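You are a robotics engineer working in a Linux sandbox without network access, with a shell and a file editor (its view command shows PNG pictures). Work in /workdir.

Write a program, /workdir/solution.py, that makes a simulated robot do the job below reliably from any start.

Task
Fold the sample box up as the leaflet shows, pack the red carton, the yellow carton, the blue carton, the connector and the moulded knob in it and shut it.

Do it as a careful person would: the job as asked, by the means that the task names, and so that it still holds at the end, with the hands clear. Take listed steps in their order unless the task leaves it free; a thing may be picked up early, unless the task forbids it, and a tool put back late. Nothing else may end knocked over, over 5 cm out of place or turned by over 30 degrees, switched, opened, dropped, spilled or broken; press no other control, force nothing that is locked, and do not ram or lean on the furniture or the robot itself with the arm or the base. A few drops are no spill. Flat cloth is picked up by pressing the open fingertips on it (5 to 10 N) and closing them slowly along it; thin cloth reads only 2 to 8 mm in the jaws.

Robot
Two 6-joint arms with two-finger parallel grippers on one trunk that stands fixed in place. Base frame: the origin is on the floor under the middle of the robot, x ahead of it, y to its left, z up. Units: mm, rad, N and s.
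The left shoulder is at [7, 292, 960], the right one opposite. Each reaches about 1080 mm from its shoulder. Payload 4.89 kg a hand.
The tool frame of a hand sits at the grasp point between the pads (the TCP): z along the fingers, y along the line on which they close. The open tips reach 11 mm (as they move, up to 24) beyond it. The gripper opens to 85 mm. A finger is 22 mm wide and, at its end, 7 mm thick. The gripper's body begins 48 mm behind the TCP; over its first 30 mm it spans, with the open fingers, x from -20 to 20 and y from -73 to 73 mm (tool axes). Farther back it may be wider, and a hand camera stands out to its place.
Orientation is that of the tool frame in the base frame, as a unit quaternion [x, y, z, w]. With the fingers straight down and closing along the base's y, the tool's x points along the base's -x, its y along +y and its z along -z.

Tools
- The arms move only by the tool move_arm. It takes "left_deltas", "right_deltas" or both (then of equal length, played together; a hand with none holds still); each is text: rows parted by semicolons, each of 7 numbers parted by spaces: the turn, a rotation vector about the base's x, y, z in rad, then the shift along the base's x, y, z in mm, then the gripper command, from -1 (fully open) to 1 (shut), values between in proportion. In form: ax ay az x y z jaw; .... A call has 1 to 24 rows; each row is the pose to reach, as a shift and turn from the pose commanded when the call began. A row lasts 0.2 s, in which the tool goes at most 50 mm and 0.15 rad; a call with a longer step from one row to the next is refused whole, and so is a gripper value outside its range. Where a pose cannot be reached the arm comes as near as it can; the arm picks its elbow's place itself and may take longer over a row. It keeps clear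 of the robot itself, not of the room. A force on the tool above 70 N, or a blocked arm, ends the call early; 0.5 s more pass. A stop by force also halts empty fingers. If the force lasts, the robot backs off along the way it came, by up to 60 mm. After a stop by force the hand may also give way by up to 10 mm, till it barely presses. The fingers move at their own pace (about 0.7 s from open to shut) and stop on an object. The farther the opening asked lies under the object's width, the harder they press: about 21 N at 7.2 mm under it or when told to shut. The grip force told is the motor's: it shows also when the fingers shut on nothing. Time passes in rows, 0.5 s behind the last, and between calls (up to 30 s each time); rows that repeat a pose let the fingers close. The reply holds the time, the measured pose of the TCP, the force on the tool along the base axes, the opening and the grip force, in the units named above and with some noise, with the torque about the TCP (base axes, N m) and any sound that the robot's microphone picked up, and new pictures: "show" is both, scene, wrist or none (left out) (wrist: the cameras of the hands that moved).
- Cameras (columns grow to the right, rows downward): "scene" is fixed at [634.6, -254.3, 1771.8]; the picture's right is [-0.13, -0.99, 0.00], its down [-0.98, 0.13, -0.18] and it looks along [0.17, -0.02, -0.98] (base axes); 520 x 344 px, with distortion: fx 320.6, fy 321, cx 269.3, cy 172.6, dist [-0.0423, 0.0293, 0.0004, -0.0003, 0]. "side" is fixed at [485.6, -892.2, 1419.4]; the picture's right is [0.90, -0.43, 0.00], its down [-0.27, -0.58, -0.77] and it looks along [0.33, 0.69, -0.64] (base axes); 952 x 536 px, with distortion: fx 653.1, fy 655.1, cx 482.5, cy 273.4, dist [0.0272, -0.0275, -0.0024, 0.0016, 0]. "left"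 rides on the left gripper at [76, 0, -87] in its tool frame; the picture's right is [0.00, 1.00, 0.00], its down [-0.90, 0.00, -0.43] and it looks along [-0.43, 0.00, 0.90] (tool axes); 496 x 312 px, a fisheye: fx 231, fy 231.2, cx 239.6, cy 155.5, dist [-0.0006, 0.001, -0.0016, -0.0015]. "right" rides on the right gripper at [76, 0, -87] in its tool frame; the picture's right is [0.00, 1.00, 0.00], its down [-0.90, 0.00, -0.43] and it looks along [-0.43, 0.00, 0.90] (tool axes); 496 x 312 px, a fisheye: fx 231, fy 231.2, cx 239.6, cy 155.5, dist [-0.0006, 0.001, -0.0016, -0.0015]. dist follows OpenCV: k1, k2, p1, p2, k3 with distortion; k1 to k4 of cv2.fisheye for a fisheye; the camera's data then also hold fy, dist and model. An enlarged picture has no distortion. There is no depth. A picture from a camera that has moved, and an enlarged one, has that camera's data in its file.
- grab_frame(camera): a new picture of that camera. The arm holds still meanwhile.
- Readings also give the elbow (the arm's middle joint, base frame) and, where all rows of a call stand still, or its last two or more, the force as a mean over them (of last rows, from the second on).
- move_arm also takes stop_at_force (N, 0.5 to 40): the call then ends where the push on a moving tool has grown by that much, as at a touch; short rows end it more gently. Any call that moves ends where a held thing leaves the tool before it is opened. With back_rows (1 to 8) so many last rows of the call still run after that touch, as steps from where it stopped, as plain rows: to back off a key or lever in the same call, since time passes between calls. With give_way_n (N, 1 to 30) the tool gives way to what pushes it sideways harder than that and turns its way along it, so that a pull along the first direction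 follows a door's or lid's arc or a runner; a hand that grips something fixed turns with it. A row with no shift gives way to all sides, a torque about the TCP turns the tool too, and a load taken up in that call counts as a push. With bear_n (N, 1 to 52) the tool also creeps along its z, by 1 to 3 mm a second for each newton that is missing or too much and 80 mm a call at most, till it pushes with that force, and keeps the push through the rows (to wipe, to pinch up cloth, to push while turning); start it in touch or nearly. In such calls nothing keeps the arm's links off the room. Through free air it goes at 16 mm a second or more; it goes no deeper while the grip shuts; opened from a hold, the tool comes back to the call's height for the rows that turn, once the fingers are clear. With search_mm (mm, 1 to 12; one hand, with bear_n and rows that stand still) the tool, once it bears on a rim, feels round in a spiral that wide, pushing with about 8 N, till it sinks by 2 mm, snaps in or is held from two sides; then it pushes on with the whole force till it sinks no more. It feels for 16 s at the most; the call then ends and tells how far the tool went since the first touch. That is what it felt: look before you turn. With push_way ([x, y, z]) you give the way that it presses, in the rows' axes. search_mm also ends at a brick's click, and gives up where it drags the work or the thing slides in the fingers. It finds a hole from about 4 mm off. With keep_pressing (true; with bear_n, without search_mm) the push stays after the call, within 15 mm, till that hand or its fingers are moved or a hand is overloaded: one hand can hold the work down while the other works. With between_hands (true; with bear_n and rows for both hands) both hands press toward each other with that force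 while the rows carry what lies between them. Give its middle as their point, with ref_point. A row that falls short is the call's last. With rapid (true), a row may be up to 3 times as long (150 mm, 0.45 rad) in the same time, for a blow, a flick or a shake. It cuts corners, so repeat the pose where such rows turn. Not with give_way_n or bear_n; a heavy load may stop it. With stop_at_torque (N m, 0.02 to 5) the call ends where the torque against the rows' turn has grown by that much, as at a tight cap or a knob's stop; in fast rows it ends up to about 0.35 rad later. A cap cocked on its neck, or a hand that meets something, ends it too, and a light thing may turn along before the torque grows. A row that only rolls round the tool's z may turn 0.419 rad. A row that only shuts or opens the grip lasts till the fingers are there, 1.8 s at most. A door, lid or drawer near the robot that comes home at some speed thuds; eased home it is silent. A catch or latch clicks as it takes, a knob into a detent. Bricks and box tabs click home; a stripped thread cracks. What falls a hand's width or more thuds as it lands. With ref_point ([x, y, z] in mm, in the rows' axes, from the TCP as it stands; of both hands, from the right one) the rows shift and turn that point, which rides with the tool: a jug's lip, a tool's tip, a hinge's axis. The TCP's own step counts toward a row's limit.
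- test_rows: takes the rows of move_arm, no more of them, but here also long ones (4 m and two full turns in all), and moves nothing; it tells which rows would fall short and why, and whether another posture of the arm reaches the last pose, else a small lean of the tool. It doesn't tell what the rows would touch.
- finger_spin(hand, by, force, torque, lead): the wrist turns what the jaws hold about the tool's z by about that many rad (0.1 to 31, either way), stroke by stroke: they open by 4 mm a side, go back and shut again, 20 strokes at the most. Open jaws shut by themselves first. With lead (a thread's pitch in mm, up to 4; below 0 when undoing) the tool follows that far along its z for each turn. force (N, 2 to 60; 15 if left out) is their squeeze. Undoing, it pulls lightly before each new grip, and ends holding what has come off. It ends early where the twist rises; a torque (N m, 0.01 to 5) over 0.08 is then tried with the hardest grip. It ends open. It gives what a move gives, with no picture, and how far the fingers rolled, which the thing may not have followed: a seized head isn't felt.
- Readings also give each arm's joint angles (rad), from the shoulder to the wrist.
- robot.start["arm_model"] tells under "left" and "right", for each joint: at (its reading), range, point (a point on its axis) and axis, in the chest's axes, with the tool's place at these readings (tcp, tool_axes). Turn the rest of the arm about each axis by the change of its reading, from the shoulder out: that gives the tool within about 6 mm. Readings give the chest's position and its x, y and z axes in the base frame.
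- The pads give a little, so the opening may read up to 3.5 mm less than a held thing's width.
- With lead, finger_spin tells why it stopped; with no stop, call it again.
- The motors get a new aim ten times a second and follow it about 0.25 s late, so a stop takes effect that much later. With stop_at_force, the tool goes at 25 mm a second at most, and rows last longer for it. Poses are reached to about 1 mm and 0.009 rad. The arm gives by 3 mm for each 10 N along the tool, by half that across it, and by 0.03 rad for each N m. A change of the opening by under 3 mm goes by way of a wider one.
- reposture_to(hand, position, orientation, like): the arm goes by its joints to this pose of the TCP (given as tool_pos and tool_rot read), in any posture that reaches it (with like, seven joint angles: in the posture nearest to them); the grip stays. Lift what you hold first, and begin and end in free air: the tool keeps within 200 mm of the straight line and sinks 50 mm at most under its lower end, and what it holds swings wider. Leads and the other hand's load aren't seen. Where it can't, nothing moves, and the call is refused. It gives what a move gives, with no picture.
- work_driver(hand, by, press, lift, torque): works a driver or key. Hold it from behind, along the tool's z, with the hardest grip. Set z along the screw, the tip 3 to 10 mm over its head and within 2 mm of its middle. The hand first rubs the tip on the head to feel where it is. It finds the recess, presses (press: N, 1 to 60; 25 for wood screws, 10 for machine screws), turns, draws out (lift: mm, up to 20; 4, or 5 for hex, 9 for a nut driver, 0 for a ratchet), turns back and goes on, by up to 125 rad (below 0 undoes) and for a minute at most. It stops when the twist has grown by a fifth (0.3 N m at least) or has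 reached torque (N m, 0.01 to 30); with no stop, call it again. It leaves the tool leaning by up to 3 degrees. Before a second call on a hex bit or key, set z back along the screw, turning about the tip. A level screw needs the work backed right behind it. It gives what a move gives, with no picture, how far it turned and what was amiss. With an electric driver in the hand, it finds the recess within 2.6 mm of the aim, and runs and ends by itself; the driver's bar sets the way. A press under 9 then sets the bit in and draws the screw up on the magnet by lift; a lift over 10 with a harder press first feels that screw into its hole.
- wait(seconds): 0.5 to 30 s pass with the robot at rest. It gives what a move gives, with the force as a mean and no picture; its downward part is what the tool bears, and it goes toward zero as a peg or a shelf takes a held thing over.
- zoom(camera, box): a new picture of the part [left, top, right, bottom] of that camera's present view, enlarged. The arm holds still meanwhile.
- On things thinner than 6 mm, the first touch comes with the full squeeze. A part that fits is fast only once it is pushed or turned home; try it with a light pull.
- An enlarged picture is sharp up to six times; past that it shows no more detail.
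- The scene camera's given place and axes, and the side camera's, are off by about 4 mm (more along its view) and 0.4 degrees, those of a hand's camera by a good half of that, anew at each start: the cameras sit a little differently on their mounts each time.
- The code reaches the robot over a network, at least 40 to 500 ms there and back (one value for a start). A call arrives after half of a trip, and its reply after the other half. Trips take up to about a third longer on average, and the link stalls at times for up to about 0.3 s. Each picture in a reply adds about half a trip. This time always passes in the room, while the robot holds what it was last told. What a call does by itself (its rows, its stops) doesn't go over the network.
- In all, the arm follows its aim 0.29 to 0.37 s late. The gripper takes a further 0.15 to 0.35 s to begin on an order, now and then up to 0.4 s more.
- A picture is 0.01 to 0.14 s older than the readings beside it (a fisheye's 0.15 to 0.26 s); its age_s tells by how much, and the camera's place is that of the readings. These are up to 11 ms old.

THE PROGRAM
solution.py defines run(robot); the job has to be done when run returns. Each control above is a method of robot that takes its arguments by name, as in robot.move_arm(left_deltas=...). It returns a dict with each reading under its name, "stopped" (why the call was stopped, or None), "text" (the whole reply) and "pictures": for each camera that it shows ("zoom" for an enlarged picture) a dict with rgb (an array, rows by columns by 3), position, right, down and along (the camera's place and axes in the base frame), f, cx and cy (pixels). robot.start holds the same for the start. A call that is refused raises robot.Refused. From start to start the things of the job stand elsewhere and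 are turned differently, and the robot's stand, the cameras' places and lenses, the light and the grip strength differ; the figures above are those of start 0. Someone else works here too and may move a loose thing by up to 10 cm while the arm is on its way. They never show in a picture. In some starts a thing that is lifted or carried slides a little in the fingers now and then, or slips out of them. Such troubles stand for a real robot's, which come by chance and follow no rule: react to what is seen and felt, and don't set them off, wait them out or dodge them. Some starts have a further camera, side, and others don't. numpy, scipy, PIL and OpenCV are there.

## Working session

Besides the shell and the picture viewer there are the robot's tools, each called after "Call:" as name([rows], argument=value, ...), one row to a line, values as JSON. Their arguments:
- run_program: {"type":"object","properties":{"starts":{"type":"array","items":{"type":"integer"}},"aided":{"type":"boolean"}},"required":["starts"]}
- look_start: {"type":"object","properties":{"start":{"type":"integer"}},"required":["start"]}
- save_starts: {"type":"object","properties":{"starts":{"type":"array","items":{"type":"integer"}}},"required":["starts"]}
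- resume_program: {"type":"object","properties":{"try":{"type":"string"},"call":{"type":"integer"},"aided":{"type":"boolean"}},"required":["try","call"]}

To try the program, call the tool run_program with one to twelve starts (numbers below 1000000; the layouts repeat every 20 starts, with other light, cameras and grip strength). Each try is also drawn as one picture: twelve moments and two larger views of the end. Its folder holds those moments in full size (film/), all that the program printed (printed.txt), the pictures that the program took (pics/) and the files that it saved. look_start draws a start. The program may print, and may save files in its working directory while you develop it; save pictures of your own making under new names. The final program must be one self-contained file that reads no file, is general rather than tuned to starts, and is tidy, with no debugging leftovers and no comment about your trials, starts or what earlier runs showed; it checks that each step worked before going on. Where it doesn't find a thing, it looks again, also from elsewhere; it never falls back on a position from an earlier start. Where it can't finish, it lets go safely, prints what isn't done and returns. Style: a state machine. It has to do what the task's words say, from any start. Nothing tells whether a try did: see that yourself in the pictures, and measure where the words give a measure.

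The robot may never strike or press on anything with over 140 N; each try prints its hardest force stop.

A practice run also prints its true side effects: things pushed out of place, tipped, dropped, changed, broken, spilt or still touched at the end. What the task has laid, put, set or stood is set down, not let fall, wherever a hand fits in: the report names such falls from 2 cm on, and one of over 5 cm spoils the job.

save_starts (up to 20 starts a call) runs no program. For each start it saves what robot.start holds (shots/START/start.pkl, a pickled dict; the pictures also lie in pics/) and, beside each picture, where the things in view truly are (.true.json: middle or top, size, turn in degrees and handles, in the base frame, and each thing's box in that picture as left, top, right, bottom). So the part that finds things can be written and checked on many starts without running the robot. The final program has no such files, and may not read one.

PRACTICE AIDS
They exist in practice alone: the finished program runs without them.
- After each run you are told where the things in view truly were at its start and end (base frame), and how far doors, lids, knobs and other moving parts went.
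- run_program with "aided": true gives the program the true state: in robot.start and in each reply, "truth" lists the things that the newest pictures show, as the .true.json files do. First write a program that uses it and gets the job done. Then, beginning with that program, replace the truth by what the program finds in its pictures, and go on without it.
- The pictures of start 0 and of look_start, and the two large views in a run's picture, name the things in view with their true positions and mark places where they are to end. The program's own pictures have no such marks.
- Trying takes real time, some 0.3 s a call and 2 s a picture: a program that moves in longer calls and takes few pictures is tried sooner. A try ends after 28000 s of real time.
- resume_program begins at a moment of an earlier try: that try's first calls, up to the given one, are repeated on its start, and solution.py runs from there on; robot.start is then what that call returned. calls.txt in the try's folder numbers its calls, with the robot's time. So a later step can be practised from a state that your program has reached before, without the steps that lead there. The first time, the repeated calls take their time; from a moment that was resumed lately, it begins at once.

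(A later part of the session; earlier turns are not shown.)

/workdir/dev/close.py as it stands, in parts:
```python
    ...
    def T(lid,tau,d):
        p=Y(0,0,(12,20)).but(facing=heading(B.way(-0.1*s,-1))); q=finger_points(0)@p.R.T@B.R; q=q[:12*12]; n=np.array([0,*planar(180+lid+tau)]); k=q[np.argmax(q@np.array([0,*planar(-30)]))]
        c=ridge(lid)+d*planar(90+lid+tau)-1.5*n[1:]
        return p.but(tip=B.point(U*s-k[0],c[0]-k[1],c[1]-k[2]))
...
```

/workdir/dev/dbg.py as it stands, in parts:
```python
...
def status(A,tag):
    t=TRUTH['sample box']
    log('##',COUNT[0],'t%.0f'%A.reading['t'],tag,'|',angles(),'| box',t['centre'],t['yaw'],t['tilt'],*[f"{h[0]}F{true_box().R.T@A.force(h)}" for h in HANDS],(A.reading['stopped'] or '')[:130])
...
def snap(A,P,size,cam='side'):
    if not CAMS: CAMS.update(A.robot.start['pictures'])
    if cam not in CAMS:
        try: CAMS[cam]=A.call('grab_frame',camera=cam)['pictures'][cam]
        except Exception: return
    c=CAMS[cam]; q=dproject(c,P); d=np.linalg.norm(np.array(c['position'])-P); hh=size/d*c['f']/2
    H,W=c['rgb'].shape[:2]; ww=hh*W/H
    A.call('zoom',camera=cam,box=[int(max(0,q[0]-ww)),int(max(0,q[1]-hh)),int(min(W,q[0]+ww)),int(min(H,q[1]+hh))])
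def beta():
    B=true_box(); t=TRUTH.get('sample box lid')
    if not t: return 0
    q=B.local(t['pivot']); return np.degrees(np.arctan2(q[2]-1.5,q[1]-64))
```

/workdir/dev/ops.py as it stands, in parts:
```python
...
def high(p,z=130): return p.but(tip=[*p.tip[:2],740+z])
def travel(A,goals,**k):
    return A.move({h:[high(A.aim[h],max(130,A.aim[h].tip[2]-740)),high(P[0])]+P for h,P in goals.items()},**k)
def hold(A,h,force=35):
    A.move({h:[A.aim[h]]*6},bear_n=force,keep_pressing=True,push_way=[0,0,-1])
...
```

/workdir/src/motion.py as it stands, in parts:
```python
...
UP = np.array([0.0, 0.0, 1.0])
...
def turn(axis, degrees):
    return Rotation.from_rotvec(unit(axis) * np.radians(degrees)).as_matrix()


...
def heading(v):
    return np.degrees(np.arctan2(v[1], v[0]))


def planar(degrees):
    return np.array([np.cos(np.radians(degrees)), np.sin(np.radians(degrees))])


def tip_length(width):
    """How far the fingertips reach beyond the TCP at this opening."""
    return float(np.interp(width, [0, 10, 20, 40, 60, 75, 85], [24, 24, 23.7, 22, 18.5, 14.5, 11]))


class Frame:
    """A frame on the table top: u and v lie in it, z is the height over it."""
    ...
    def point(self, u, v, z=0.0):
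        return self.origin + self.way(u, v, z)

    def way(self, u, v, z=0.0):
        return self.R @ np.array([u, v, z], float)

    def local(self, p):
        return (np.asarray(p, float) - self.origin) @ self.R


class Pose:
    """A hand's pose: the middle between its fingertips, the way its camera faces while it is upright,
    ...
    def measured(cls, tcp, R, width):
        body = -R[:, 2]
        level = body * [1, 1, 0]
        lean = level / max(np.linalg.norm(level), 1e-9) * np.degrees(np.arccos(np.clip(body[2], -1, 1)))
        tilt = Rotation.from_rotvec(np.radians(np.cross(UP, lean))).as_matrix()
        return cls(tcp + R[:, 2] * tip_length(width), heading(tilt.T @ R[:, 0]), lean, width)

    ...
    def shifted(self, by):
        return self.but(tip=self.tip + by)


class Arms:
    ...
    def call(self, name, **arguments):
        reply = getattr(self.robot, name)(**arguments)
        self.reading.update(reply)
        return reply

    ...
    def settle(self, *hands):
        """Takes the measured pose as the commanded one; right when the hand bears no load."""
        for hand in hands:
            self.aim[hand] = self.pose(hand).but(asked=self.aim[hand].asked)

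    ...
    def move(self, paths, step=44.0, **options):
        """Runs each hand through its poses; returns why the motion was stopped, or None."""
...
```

```bash
cd /workdir; ls; cat src/motion.py
```

```text
dev
lg.sh
mk.sh
pics
runs
shots
solution.py
src
start0
summ.py
import numpy as np
import cv2
from scipy import ndimage, optimize
from scipy.spatial.transform import Rotation

UP = np.array([0.0, 0.0, 1.0])
HANDS = ('left', 'right')
OTHER = {'left': 'right', 'right': 'left'}


class Failed(Exception):
    """A step could not be done."""


def unit(v):
    v = np.asarray(v, float)
    return v / np.linalg.norm(v)


def turn(axis, degrees):
    return Rotation.from_rotvec(unit(axis) * np.radians(degrees)).as_matrix()


def wrap(degrees, period=360):
    return (degrees + period / 2) % period - period / 2


def heading(v):
    return np.degrees(np.arctan2(v[1], v[0]))


def planar(degrees):
    return np.array([np.cos(np.radians(degrees)), np.sin(np.radians(degrees))])


def tip_length(width):
    """How far the fingertips reach beyond the TCP at this opening."""
    return float(np.interp(width, [0, 10, 20, 40, 60, 75, 85], [24, 24, 23.7, 22, 18.5, 14.5, 11]))


class Frame:
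    """A frame on the table top: u and v lie in it, z is the height over it."""

    def __init__(self, origin, yaw):
        self.origin, self.yaw, self.R = np.array(origin, float), yaw, turn(UP, yaw)

    def point(self, u, v, z=0.0):
        return self.origin + self.way(u, v, z)

    def way(self, u, v, z=0.0):
        return self.R @ np.array([u, v, z], float)

    def local(self, p):
        return (np.asarray(p, float) - self.origin) @ self.R


class Pose:
    """A hand's pose: the middle between its fingertips, the way its camera faces while it is upright,
    the lean of its body (a level vector, in degrees), its opening and the opening asked of it."""

    def __init__(self, tip, facing, lean=(0, 0, 0), width=0.0, asked=None):
        self.tip, self.facing, self.lean = np.array(tip, float), facing, np.array(lean, float)
        self.width, self.asked = width, width if asked is None else asked

    @classmethod
    def measured(cls, tcp, R, width):
        body = -R[:, 2]
        level = body * [1, 1, 0]
        lean = level / max(np.linalg.norm(level), 1e-9) * np.degrees(np.arccos(np.clip(body[2], -1, 1)))
        tilt = Rotation.from_rotvec(np.radians(np.cross(UP, lean))).as_matrix()
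        return cls(tcp + R[:, 2] * tip_length(width), heading(tilt.T @ R[:, 0]), lean, width)

    @property
    def R(self):
        x = np.array([*planar(self.facing), 0])
        tilt = Rotation.from_rotvec(np.radians(np.cross(UP, self.lean))).as_matrix()
        return tilt @ np.stack([x, np.cross(-UP, x), -UP], 1)

    @property
    def tcp(self):
        return self.tip - self.R[:, 2] * tip_length(self.width)

    def but(self, **changes):
        values = dict(tip=self.tip, facing=self.facing, lean=self.lean, width=self.width)
        if 'width' not in changes:
            values['asked'] = self.asked
        return Pose(**{**values, **changes})

    def shifted(self, by):
        return self.but(tip=self.tip + by)


class Arms:
    """Moves the two hands through lists of poses and keeps the newest readings."""

    def __init__(self, robot):
        self.robot, self.reading = robot, dict(robot.start)
        chest, axes = np.array(robot.start['chest position']), np.array(robot.start['chest axes'])
        self.base = {h: chest + robot.start['arm_model'][h]['point'][0] @ axes for h in HANDS} \
            if 'arm_model' in robot.start else {'left': np.array([60, 420, 960.]), 'right': np.array([60, -420, 960.])}
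        self.aim = {}
        for hand in HANDS:
            width = self.width(hand)
            self.aim[hand] = self.pose(hand, 0.0 if width < 3 else min(width, 85.0))

    def call(self, name, **arguments):
        reply = getattr(self.robot, name)(**arguments)
        self.reading.update(reply)
        return reply

    def width(self, hand):
        return self.reading[hand + '_gripper_width']

    def force(self, hand):
        return np.array(self.reading[hand + '_wrist_force'], float)

    def pose(self, hand, width=None):
        R = Rotation.from_quat(self.reading[hand + '_tool_rot']).as_matrix()
        width = self.aim[hand].width if width is None else width
        return Pose.measured(np.array(self.reading[hand + '_tool_pos'], float), R, width)

    def settle(self, *hands):
        """Takes the measured pose as the commanded one; right when the hand bears no load."""
        for hand in hands:
            self.aim[hand] = self.pose(hand).but(asked=self.aim[hand].asked)

    def roll(self, hand, pose):
        """The wrist's roll: zero when the camera faces the arm's own base."""
        return wrap(pose.facing - heading(self.base[hand] - pose.tip))

    def reach(self, hand, pose):
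        """The distance of the wrist from the shoulder."""
        return np.linalg.norm(pose.tcp - 242 * pose.R[:, 2] - self.base[hand])

    def rows_between(self, hand, a, b, step):
        swing = wrap(heading(self.base[hand] - b.tip) - heading(self.base[hand] - a.tip))
        spin = self.roll(hand, b) - self.roll(hand, a) + swing
        angle = np.radians(np.hypot(spin, np.linalg.norm(b.lean - a.lean)) * 1.1)
        n = max(1, int(np.ceil(max(np.linalg.norm(b.tcp - a.tcp) / step, angle / 0.145))))
        mix = lambda p, q, k: p + (q - p) * k / n
        return [Pose(mix(a.tip, b.tip, k), mix(a.facing, a.facing + spin, k), mix(a.lean, b.lean, k),
                     mix(a.width, b.width, k), b.asked) for k in range(1, n + 1)]

    def move(self, paths, step=44.0, **options):
        """Runs each hand through its poses; returns why the motion was stopped, or None."""
        rows = {}
        for hand, poses in paths.items():
            rows[hand] = []
            for a, b in zip([self.aim[hand]] + poses, poses):
                rows[hand] += self.rows_between(hand, a, b, step)
        count = max(len(r) for r in rows.values())
        for first in range(0, count, 24):
            batch = {h: [r[min(k, len(r) - 1)] for k in range(first, min(count, first + 24))]
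                     for h, r in rows.items()}
            deltas = {h + '_deltas': '; '.join(self.row(h, p) for p in r) for h, r in batch.items()}
            reply = self.call('move_arm', **deltas, **{k: v for k, v in options.items() if v is not None})
            stopped = reply['stopped'] or ('out of reach' if 'out of reach' in reply['text'] else None)
            self.aim.update({h: r[-1] for h, r in batch.items()})
            if stopped:
                self.settle(*paths)
                return stopped
        return None

    def row(self, hand, pose):
        start = self.aim[hand]
        jaw = np.clip(1 - 2 * pose.asked / 85, -1, 1)
        values = [*Rotation.from_matrix(pose.R @ start.R.T).as_rotvec(), *(pose.tcp - start.tcp), jaw]
        return ' '.join('%.5f' % x for x in values)
```

```bash
cd /workdir; cat dev/dbg.py dev/ops.py dev/close.py dev/close2.py dev/e18.py; cat mk.sh lg.sh
```

```text
# ---- development only
np.set_printoptions(precision=1,suppress=True,linewidth=200)
LOG=open('log.txt','w')
def log(*a):
    print(*a,file=LOG); LOG.flush()
TRUTH={}; COUNT=[0]
def note(r):
    for t in r.get('truth') or []: TRUTH[t['name']]=t
_call=Arms.call
def _logged(s,name,**k):
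    r=_call(s,name,**k); COUNT[0]+=1; note(r)
    if 't' in r:
        hs=[h for h in HANDS if h+'_deltas' in k] or HANDS
        extra=[l for l in r['text'].split('\n') if not l.startswith(('t:','left_','right_','chest','left joints','right joints','stopped in'))]
        log(COUNT[0],name[:4],'t',r['t'],*[f"{h[0]} p{s.pose(h).tip} F{s.force(h)} w{s.width(h)} q6 {np.degrees(r[h+'_joint angles'][6]):.0f}" for h in hs],(r['stopped'] or '')[:150],*extra)
    return r
Arms.call=_logged
def true_box():
    t=TRUTH['sample box']; return Frame([*t['centre'][:2],740],t['yaw'])
SHORT={'left side':'Ls','right side':'Rs','left front ear':'LF','right front ear':'RF','left back ear':'LB','right back ear':'RB','front wall':'fw','wall top':'wt','inner wall':'iw','back wall':'bw','lid':'lid','lid flap':'tk','left lid wing':'Lw','right lid wing':'Rw'}
def angles():
    return ' '.join('%s%.0f'%(v,TRUTH['sample box '+k]['now']) for k,v in SHORT.items() if abs(TRUTH.get('sample box '+k,{}).get('now',0))>2)
def status(A,tag):
    t=TRUTH['sample box']
    log('##',COUNT[0],'t%.0f'%A.reading['t'],tag,'|',angles(),'| box',t['centre'],t['yaw'],t['tilt'],*[f"{h[0]}F{true_box().R.T@A.force(h)}" for h in HANDS],(A.reading['stopped'] or '')[:130])
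def dproject(cam,P):
    d=np.asarray(P,float)-np.array(cam['position'])
    return np.array([cam['f']*(d@cam['right'])/(d@cam['along'])+cam['cx'],cam['f']*(d@cam['down'])/(d@cam['along'])+cam['cy']])
CAMS={}
def snap(A,P,size,cam='side'):
    if not CAMS: CAMS.update(A.robot.start['pictures'])
    if cam not in CAMS:
        try: CAMS[cam]=A.call('grab_frame',camera=cam)['pictures'][cam]
        except Exception: return
    c=CAMS[cam]; q=dproject(c,P); d=np.linalg.norm(np.array(c['position'])-P); hh=size/d*c['f']/2
    H,W=c['rgb'].shape[:2]; ww=hh*W/H
    A.call('zoom',camera=cam,box=[int(max(0,q[0]-ww)),int(max(0,q[1]-hh)),int(min(W,q[0]+ww)),int(min(H,q[1]+hh))])
def beta():
    B=true_box(); t=TRUTH.get('sample box lid')
    if not t: return 0
    q=B.local(t['pivot']); return np.degrees(np.arctan2(q[2]-1.5,q[1]-64))

FINGER=np.array([(y*s,-z) for z in np.arange(0,60,1.0) for s in (1,-1) for y in [np.interp(z,[0,6.9,7,30,52,60],[7,7,13,15,33,39])]])
def touch(hinge,angle,length,radius,lean):
    """tip place (out, up) at which the shut finger touches a flap from outside"""
    e=planar(angle); n=planar(angle+90)
    q=FINGER[:,:1]*planar(-lean)-FINGER[:,1:]*planar(90-lean)
    over=q[radius+q@e<=length]
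    return np.array(hinge)+radius*e-(1.5+(over@n).max())*n
def high(p,z=130): return p.but(tip=[*p.tip[:2],740+z])
def travel(A,goals,**k):
    return A.move({h:[high(A.aim[h],max(130,A.aim[h].tip[2]-740)),high(P[0])]+P for h,P in goals.items()},**k)
def hold(A,h,force=35):
    A.move({h:[A.aim[h]]*6},bear_n=force,keep_pressing=True,push_way=[0,0,-1])
def lift(A,*hands):
    A.move({h:[high(A.aim[h])] for h in hands}); A.settle(*hands)
def sweep_path(H,out,L,top,facing,lean=45):
    P=lambda q:Pose(H+out*q[0]+UP*q[1],facing,out*lean)
    arc=[touch((0,1.5),a,L,L-np.interp(a,[0,45,130],[8,11,12]),lean) for a in np.linspace(0,top,int(top/10)+1)]
    low=arc[0][1]-4
    return [P((L+20,40)),P((L+20,low))],[P((arc[0][0],low))]+[P(q) for q in arc],[P(arc[-1]+planar(top-90)*20+[0,5]),P((arc[-1][0]+30,70))]

def finger_points(width):
    back=np.arange(0,60,1.0)
    thick=np.interp(back,[0,6.9,7,30,52,60],[7,7,13,15,33,39]); wide=np.where(back<7,11,14)
    return np.array([(sx*x,sy*(width/2+y),-t) for t,k,x in zip(back,thick,wide) for sx in (-1,0,1) for sy in (-1,1) for y in (0,k)])
def onto(pose,B,hinge,angle,radius,u,length,half=84):
    """pose moved so that the fingers touch from outside a panel hinged along u at hinge (v,z), pointing at angle"""
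    e=np.array([0,*planar(angle)]); n=np.array([0,*planar(angle+90)])
    tip=np.array([u,*hinge])+radius*e
    q=finger_points(pose.width)@pose.R.T@B.R
    along=radius+q@e
    over=q[(along<=length)&(along>=0)&(abs(u+q[:,0])<=half)]
    return pose.but(tip=B.point(*(tip-(1.5+(over@n).max())*n)))
def back_wall_path(B,s):
    az=B.way(s*np.cos(np.radians(30)),np.sin(np.radians(30)))
    P=lambda a:onto(Pose(B.origin,heading(az),az*np.interp(a,[0,40,90],[62,62,50])),B,(64,1.5),a,np.interp(a,[0,22,50,90],[135,128,62,52]),s*60,163)
    return [P(a) for a in np.linspace(0,93,14)]
U=47
def hook(B,s,lid,gap=2,z=31):
    """open hand: rear fingertip behind the back wall, front one on the lid (lid: degrees from upright)"""
    def pose(th):
        p=Pose(B.origin,heading(B.way(s,0)),B.way(s*18,th),85); y=p.R[:,1]*np.sign(p.R[:,1]@B.way(0,1))
        q=finger_points(85)@p.R.T@B.R; rear=q[q@(B.R.T@y)>0]; front=q[q@(B.R.T@y)<0]
        k=rear[np.argmin(rear[:,1])]; tip=np.array([s*U-k[0],65.5+gap-k[1],z-k[2]])
        n=np.array([0,*planar(180+lid)])
        return p.but(tip=B.point(*tip)),((tip+front-[0,64,44])@n).max()+1.5
    th=optimize.brentq(lambda t:pose(t)[1],-10,80)
    return pose(th)[0]
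def ridge(lid): return np.array([64,44])+118.5*planar(90+lid)
def lid_path(B,s):
    first=hook(B,s,45,8); end=B.R.T@first.lean; u=B.local(first.tip)[0]
    def X(beta,lam,r,k):
        p=first.but(lean=B.R@(end*k+(1-k)*np.array([42*s,44,0])))
        hinge=np.array([64,1.5])+42.5*planar(beta); e=np.array([0,*planar(beta+lam)]); n=np.array([0,*planar(beta+lam+90)])
        q=finger_points(85)@p.R.T@B.R; front=q[np.argsort(q@(B.R.T@p.R[:,2]))[::-1]][:12]; k=front[np.argmax(front@n)]
        tip=np.array([0,*hinge])+r*e-k; tip[0]=u
        over=(tip+q)[(abs((tip+q)[:,0])<84)&((tip+q-[0,*hinge])@e<120)]
        return p.but(tip=B.point(*(tip-n*(1.5+((over-[0,*hinge])@n).max()))))
    return [X(*x) for x in ((20,3,66,0),(35,4,66,0),(50,5,66,0),(70,8,66,.2),(90,12,67,.5),(90,28,70,.8),(90,42,73,1))]
def shut_box(A,B,h,o,s):
    Y=lambda v,z,lean=(22,20):Pose(B.point(U*s,v,z),heading(B.way(-0.25*s,-1)),B.way(-s*lean[0],-lean[1]))
    path=lid_path(B,s); pre=path[0].shifted(B.way(110*s,0))
    if travel(A,{o:[Y(-59,65)],h:[pre]}): return
    A.settle(*HANDS)
    A.move({o:[Y(-59,52)]}); hold(A,o,35); status(A,'holding b%.0f'%beta())
    if A.move({h:path[:5]},step=25): return
    status(A,'back up b%.0f'%beta())
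    if A.move({h:path[5:]},step=12): return
    status(A,'lid42 b%.0f'%beta())
    snap(A,B.point(0,0,70),330)
    A.move({o:[A.aim[o].shifted(UP*16),Y(-110,70)]}); A.settle(o); status(A,'holder off b%.0f'%beta())
    if A.move({h:[hook(B,s,a,g) for a,g in((48,7),(56,4))]},step=10): return
    status(A,'lid56 b%.0f'%beta())
    r=A.move({h:[hook(B,s,a,g) for a,g in((62,2),(68,1))]},step=10,stop_at_force=20); status(A,'lid68 b%.0f'%beta())
    snap(A,B.point(0,0,70),330)
    if r: return
    def T(lid,tau,d):
        p=Y(0,0,(12,20)).but(facing=heading(B.way(-0.1*s,-1))); q=finger_points(0)@p.R.T@B.R; q=q[:12*12]; n=np.array([0,*planar(180+lid+tau)]); k=q[np.argmax(q@np.array([0,*planar(-30)]))]
        c=ridge(lid)+d*planar(90+lid+tau)-1.5*n[1:]
        return p.but(tip=B.point(U*s-k[0],c[0]-k[1],c[1]-k[2]))
    A.move({o:[Y(-110,115),T(68,30,24).shifted(UP*18)]}); A.settle(o)
    for rng in ((30,45,60),(75,90),(100,108)):
        A.move({o:[T(68,t,np.interp(t,[30,108],[25,22])) for t in rng]},step=8); status(A,'tuck %d b%.0f'%(rng[-1],beta()))
    snap(A,B.point(0,0,70),330)
    r=A.move({h:[hook(B,s,72,1),hook(B,s,77,1)],o:[T(72,106,20),T(77,104,16)]},step=5); status(A,'entered b%.0f'%beta())
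    if r: return
    A.move({o:[A.aim[o].shifted(B.way(0,-30,4))]}); status(A,'Y off b%.0f'%beta())
    snap(A,B.point(0,0,70),330)
    A.move({h:[hook(B,s,a,1) for a in(84,90,95)]},step=5,stop_at_force=15); status(A,'down b%.0f'%beta())
    A.call('wait',seconds=3); status(A,'held b%.0f'%beta())
    A.move({h:[A.aim[h].shifted(B.way(0,10,20)),high(A.aim[h].shifted(B.way(0,60)),190)],o:[high(A.aim[o].shifted(B.way(-160*s,0)),150)]}); status(A,'lifted b%.0f'%beta())
    A.call('wait',seconds=15); status(A,'free b%.0f'%beta())
    snap(A,B.point(0,0,50),300)
def raise_back(A,B,h,o,s):
    path=back_wall_path(B,s); pre=path[0].shifted(B.way(55*s,15,-4))
    F=lambda z:Pose(B.point(-20*s,-5,z),heading(B.way(-0.25*s,-1)),B.way(-20*s,-10))
    if travel(A,{o:[F(10)],h:[high(pre,60)]}): return
    hold(A,o,40); A.settle(h)
    A.move({h:[pre,path[0].shifted(-UP*4)]})
    for a,b in((0,4),(4,8),(8,14)):
        A.move({h:path[a:b]},step=25); status(A,'back %d b%.0f'%(b,beta()))
    A.call('wait',seconds=3); status(A,'back held b%.0f'%beta())
    A.move({h:[path[-1].shifted(B.way(40*s,40,0)),path[-1].shifted(B.way(90*s,50,40))]}); status(A,'back free b%.0f'%beta())
    lift(A,*HANDS)

def chain(beta,lam,tau):
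    hinge=np.array([64,1.5])+42.5*planar(beta); top=hinge+118.5*planar(beta+lam)
    return hinge,top,top+33*planar(beta+lam+tau)
def outline(pose,B):
    pts=[(x,y,0) for x in np.linspace(-11,11,23) for y in (-7,7)]+[(s*(11 if t<7 else 14),y*np.interp(t,[0,6.9,7,30],[7,7,13,15]),-t) for t in range(1,30) for s in(-1,1) for y in(-1,1)]
    return (np.array(pts)@pose.R.T@B.R)[:,1:]
def gap(points,corners):
    best=1e9
    for a,b in zip(corners,corners[1:]):
        k=np.clip((points-a)@(b-a)/((b-a)@(b-a)),0,1)
        best=min(best,np.linalg.norm(points-a-k[:,None]*(b-a),axis=1).min())
    return best
def leader(B,s,beta,lam,tau,along,way,back,u=0):
    """shut finger resting on lid and tuck; its middle is aimed at 'along' from the ridge (negative: on the lid), coming from 'way' (deg from lid normal)"""
    p=Pose(B.origin,heading(B.way(0,-1)),B.way(22*s,back)); c=chain(beta,lam,tau); q=outline(p,B)
    aim=c[1]+along*planar(beta+lam+(tau if along>0 else 0)); n=planar(beta+lam-90+way); tip=aim+45*n
    while gap(tip+q,c)>1.6: tip=tip-n*max(0.1,gap(tip+q,c)-1.6)
    return p.but(tip=B.point(u,*tip))
def first_path(B,s):
    def P(b,l,u,side,back,turned):
        p=Pose(B.origin,heading(B.way(0,-1))-s*turned,B.way(side*s,back))
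        return onto(p,B,chain(b,l,0)[0],b+l,88,u*s,120)
    return [P(*x) for x in ((25,2,60,50,38,50),(40,4,60,50,38,50),(55,5,55,46,40,45),(72,7,40,36,44,30),(90,9,20,26,48,10),(90,20,0,22,50,0))]
def shut_box(A,B,h,o,s,tau=50):
    global U; U=0
    F=lambda z:Pose(B.point(-10*s,-15,z),heading(B.way(-0.25*s,-1)),B.way(-20*s,-25))
    path=first_path(B,s)
    over=[leader(B,s,90,l,tau,a,w,k) for l,a,w,k in ((22,-14,0,48),(24,-6,10,42),(26,0,25,32),(28,4,40,20),(30,7,50,12))]
    pre=path[0].shifted(B.way(90*s,0))
    if travel(A,{o:[F(60).shifted(B.way(-15*s,-10)),F(12)],h:[pre]}): return
    hold(A,o,35); A.settle(h); status(A,'holding b%.0f'%beta())
    if A.move({h:path},step=25): return
    status(A,'lid20 b%.0f'%beta())
    if A.move({h:over},step=8): return
    status(A,'on tuck b%.0f'%beta())
    snap(A,B.point(0,0,70),330)
    axis=-F(0).R[:,2]
    A.move({o:[F(3).shifted(axis*25),F(3).shifted(axis*85),Pose(B.point(-170*s,-20,90),heading(B.way(-s,0)),B.way(-25*s,0))]}); A.settle(o); status(A,'holder off b%.0f'%beta())
    wait=hook(B,-s,56,1).shifted(B.way(0,45,25))
    A.move({h:[leader(B,s,90,l,tau,7,50,90-l-tau+2) for l in (36,43,50,56)],o:[wait.shifted(B.way(-170*s,0))]},step=30); status(A,'lid56 b%.0f'%beta())
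    if A.move({o:[wait,hook(B,-s,54,10)]}): return
    if A.move({o:[hook(B,-s,56,4),hook(B,-s,61,2)]},step=6,stop_at_force=20): return
    status(A,'hooked b%.0f'%beta())
    def T(lid,tau,d):
        p=Pose(B.origin,heading(B.way(0,-1)),B.way(15*s,-20)); q=finger_points(0)@p.R.T@B.R; q=q[:12*12]; n=np.array([0,*planar(180+lid+tau)]); k=q[np.argmax(q@np.array([0,*planar(-30)]))]
        c=ridge(lid)+d*planar(90+lid+tau)-1.5*n[1:]
        return p.but(tip=B.point(-k[0],c[0]-k[1],c[1]-k[2]))
    r=A.move({o:[hook(B,-s,68,1)],h:[T(62,35,25)]},step=6); status(A,'lid68 b%.0f'%beta())
    snap(A,B.point(0,0,70),330)
    if r: return
    for rng in ((35,45,60),(75,90),(100,108)):
        A.move({h:[T(68,t,np.interp(t,[30,108],[25,22])) for t in rng]},step=8); status(A,'tuck %d b%.0f'%(rng[-1],beta()))
    snap(A,B.point(0,0,70),330)
    r=A.move({o:[hook(B,-s,72,1),hook(B,-s,77,1)],h:[T(72,106,20),T(77,104,16)]},step=5); status(A,'entered b%.0f'%beta())
    if r: return
    A.move({h:[A.aim[h].shifted(B.way(0,-30,4))]}); status(A,'Y off b%.0f'%beta())
    snap(A,B.point(0,0,70),330)
    A.move({o:[hook(B,-s,a,1) for a in(84,90,95)]},step=5,stop_at_force=15); status(A,'down b%.0f'%beta())
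    A.call('wait',seconds=3); status(A,'held b%.0f'%beta())
    A.move({o:[A.aim[o].shifted(B.way(0,10,20)),high(A.aim[o].shifted(B.way(0,60)),190)],h:[high(A.aim[h].shifted(B.way(160*s,0)),150)]}); status(A,'lifted b%.0f'%beta())
    A.call('wait',seconds=15); status(A,'free b%.0f'%beta())
    snap(A,B.point(0,0,50),300)
def run(robot):
    A=Arms(robot); note(robot.start); B=Frame([696,-171,740],89)
    shut_box(A,B,'left','right',1)
#!/bin/bash
cd /workdir; cat "$@" > solution.py; python3 -c "import ast;ast.parse(open('solution.py').read())"
#!/bin/bash
cd /workdir; for d in $(ls -dt runs/*|head -${1:-1}|sort); do echo $d; grep "^##" $d/log.txt | sed -E "s/Ls8[89] Rs8[89] //; s/fw(89|90) //"; grep -iE "heard|reach|meet" $d/log.txt | sed -E "s/ [lr] p.*q6 -?[0-9]+//" | cut -c1-220; done; date
```

```bash
cd /workdir
cat > dev/close3.py <<'E'

def chain(beta,lam,tau):
    hinge=np.array([64,1.5])+42.5*planar(beta); top=hinge+118.5*planar(beta+lam)
    return hinge,top,top+33*planar(beta+lam+tau)
def jaws(B,s,rear,front,side):
    """hand whose fingertips' inner edges lie at these (v,z) points"""
    d=np.array(front)-rear; back=np.degrees(np.arctan2(d[1],-d[0])); w=np.linalg.norm(d)
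    R=turn(B.way(1,0),-back)@turn(B.way(0,1),s*side)@Pose(B.origin,heading(B.way(s,0))).R
    mid=(np.array(front)+rear)/2+11*np.sin(np.radians(side))*planar(90-back)
    return Pose.measured(B.point(0,*mid)-R[:,2]*tip_length(w),R,w)
def pusher(B,s,beta,lam,a,back,w,side):
    _,top,_=chain(beta,lam,0); tilt=90-beta-lam
    rear=top-a*planar(beta+lam)+(1.5+a*np.tan(np.radians(max(0,tilt-back))))*planar(beta+lam-90)
    return jaws(B,s,rear,rear+w*planar(180-back),side)
def cradle(B,s,beta,lam,tau,a,b,side):
    _,top,_=chain(beta,lam,0); f=beta+lam
    return jaws(B,s,top-a*planar(f)+1.5*planar(f-90),top+b*planar(f+tau)+1.5*planar(f+tau-90),side)
def shut_box(A,B,h,o,s,tau=46):
    F=lambda z:Pose(B.point(-10*s,-15,z),heading(B.way(-s,-1)),B.way(-20*s,-25))
    path=[pusher(B,s,b,l,a,k,60,sd) for b,l,a,k,sd in ((28,3,14,15,15),(40,4,14,15,15),(52,5,14,15,15),(65,6,15,15,15),(78,7,16,18,15),(90,9,18,25,15),(90,19,22,35,15),(90,28,25,42,15))]
    if travel(A,{o:[F(60).shifted(B.way(-15*s,-10)),F(12)],h:[high(path[0],190)]}) : return
    hold(A,o,35); A.settle(h); status(A,'holding b%.0f'%beta())
    if A.move({h:path},step=25): return
    status(A,'lid28 b%.0f'%beta())
    if A.move({h:[cradle(B,s,90,30,tau+6,25,20,15)]*3},step=8): return
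    status(A,'cradled b%.0f'%beta())
    snap(A,B.point(0,0,70),330)
    axis=-F(0).R[:,2]
    A.move({o:[F(3).shifted(axis*25),F(3).shifted(axis*85),Pose(B.point(-190*s,-20,90),heading(B.way(-s,0)),B.way(-25*s,0))]}); A.settle(o); status(A,'holder off b%.0f'%beta())
    S=lambda u,v,z:Pose(B.point(u*s,v,z),heading(B.way(0,1)),B.way(-10*s,12),70)
    if A.move({h:[cradle(B,s,90,l,tau+6,a,20,sd) for l,a,sd in ((38,28,14),(46,32,12),(54,36,10),(62,40,8),(68,45,6))],o:[S(-190,110,60)]},step=12): return
    status(A,'lid68 b%.0f'%beta())
    if A.move({o:[S(0,100,31),S(0,79,31)]},step=30): return
    status(A,'backstop b%.0f'%beta())
    snap(A,B.point(0,0,70),330)
    for t in (70,88,106):
        if A.move({h:[cradle(B,s,90,68,t,45,21,6)]*2},step=6): return
        status(A,'tuck %d b%.0f'%(t,beta()))
    snap(A,B.point(0,0,70),330)
    for l,t,a,b in ((74,104,45,21),(79,100,48,18),(84,97,52,9)):
        if A.move({h:[cradle(B,s,90,l,t,a,b,6)]},step=5): return
        status(A,'enter %d b%.0f'%(l,beta()))
    r=A.move({h:[jaws(B,s,(0,50),(-62,50),6),jaws(B,s,(-10,44),(-72,49),6)]},step=4,stop_at_force=15); status(A,'down b%.0f'%beta())
    snap(A,B.point(0,0,70),330)
    A.call('wait',seconds=3); status(A,'held b%.0f'%beta())
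    A.move({h:[A.aim[h].shifted(UP*25),high(A.aim[h].shifted(B.way(160*s,0)),170)]}); status(A,'lifted b%.0f'%beta())
    A.move({o:[S(0,100,35),S(-190,110,130)]}); status(A,'backstop off b%.0f'%beta())
    A.call('wait',seconds=20); status(A,'free b%.0f'%beta())
    snap(A,B.point(0,0,50),300)
E
cat > /tmp/t.py <<'E'
exec(open('/workdir/solution.py').read())
B=Frame([696,-171,740],89)
for b,l,a,k,sd in ((28,3,14,15,15),(40,4,14,15,15),(78,7,16,18,15),(90,9,18,25,15),(90,28,25,42,15)):
    p=pusher(B,1,b,l,a,k,60,sd); print(B.local(p.tip),B.R.T@p.lean,p.facing,p.width)
for x in ((30,52,25,20,15),(46,52,32,20,12),(68,52,45,20,6),(68,70,45,21,6),(68,88,45,21,6),(68,106,45,21,6),(74,104,45,21,6),(79,100,48,18,6),(84,97,52,9,6)):
    p=cradle(B,1,90,*x); print(x,B.local(p.tip),B.R.T@p.lean,round(p.facing),round(p.width,1), B.local(p.tip+p.R[:,1]*p.width/2),B.local(p.tip-p.R[:,1]*p.width/2))
E
./mk.sh src/motion.py dev/dbg.py dev/ops.py dev/close.py dev/close3.py dev/e18.py; cd /tmp; python3 t.py
```

```text
[ -0.  170.6  72.9] [15.2 14.7  0. ] 87.01405439127258 60.00000000000001
[  0.  150.4 104.8] [15.2 14.7  0. ] 87.01405439127258 60.00000000000001
[  0.   55.6 157. ] [15.2 17.6  0. ] 86.61091658224919 60.00000000000001
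[  0.   23.8 158.8] [15.5 24.4  0. ] 85.65640479217971 60.00000000000001
[  0.    1.  149.4] [16.4 41.   0. ] 83.21384796824277 60.0
(30, 52, 25, 20, 15) [ -0.    3.6 140.6] [16.1 36.1  0. ] 84 41.8 [  0.  -13.1 153.2] [ -0.   20.3 128. ]
(46, 52, 32, 20, 12) [ -0.  -18.3 117.2] [12.4 23.9  0. ] 86 48.3 [  0.  -40.3 127.1] [ -0.    3.8 107.3]
(68, 52, 45, 20, 6) [ -0.  -33.6  77.4] [6.  6.4 0. ] 89 60.7 [ -0.  -63.8  80.8] [-0.  -3.5 74.1]
(68, 70, 45, 21, 6) [  0.  -32.3  74.5] [6.  0.9 0. ] 89 57.5 [  0.  -61.   74.9] [-0.  -3.6 74.1]
(68, 88, 45, 21, 6) [  0.  -29.8  72.5] [ 6.  -3.4  0. ] 89 52.3 [  0.  -55.9  71. ] [ 0.  -3.7 74.1]
(68, 106, 45, 21, 6) [ -0.  -26.7  71.4] [ 6.  -6.5  0. ] 89 46.3 [  0.  -49.7  68.8] [-0.  -3.7 74.1]
(74, 104, 45, 21, 6) [  0.  -29.4  61.8] [  6.  -12.2   0. ] 90 47.0 [  0.  -52.4  56.9] [-0.  -6.5 66.8]
(79, 100, 48, 18, 6) [  0.  -29.8  54.9] [  6.  -11.8   0. ] 90 50.3 [  0.  -54.4  49.8] [-0.  -5.2 60. ]
(84, 97, 52, 9, 6) [ -0.  -28.7  51. ] [ 6.  -5.4  0. ] 89 53.5 [ -0.  -55.3  48.5] [-0.  -2.1 53.6]
```

```bash
cd /workdir; python3 - <<'E'
s=open('dev/close3.py').read()
s=s.replace("((28,3,14,15,15),(40,4,14,15,15),","((40,4,14,15,15),")
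s=s.replace("    if travel(A,{o:[F(60)","    path=[path[0].shifted(B.way(0,18,-6))]+path\n    if travel(A,{o:[F(60)")
s=s.replace("if travel(A,{o:[F(60).shifted(B.way(-15*s,-10)),F(12)],h:[high(path[0],190)]}) : return","if A.move({o:[high(A.aim[o]),high(F(60).shifted(B.way(-15*s,-10))),F(60).shifted(B.way(-15*s,-10)),F(12)],h:[high(A.aim[h],190),high(path[0],190)]}) : return")
open('dev/close3.py','w').write(s)
E
./mk.sh src/motion.py dev/dbg.py dev/ops.py dev/close.py dev/close3.py dev/e18.py
```

```text
(no output)
```

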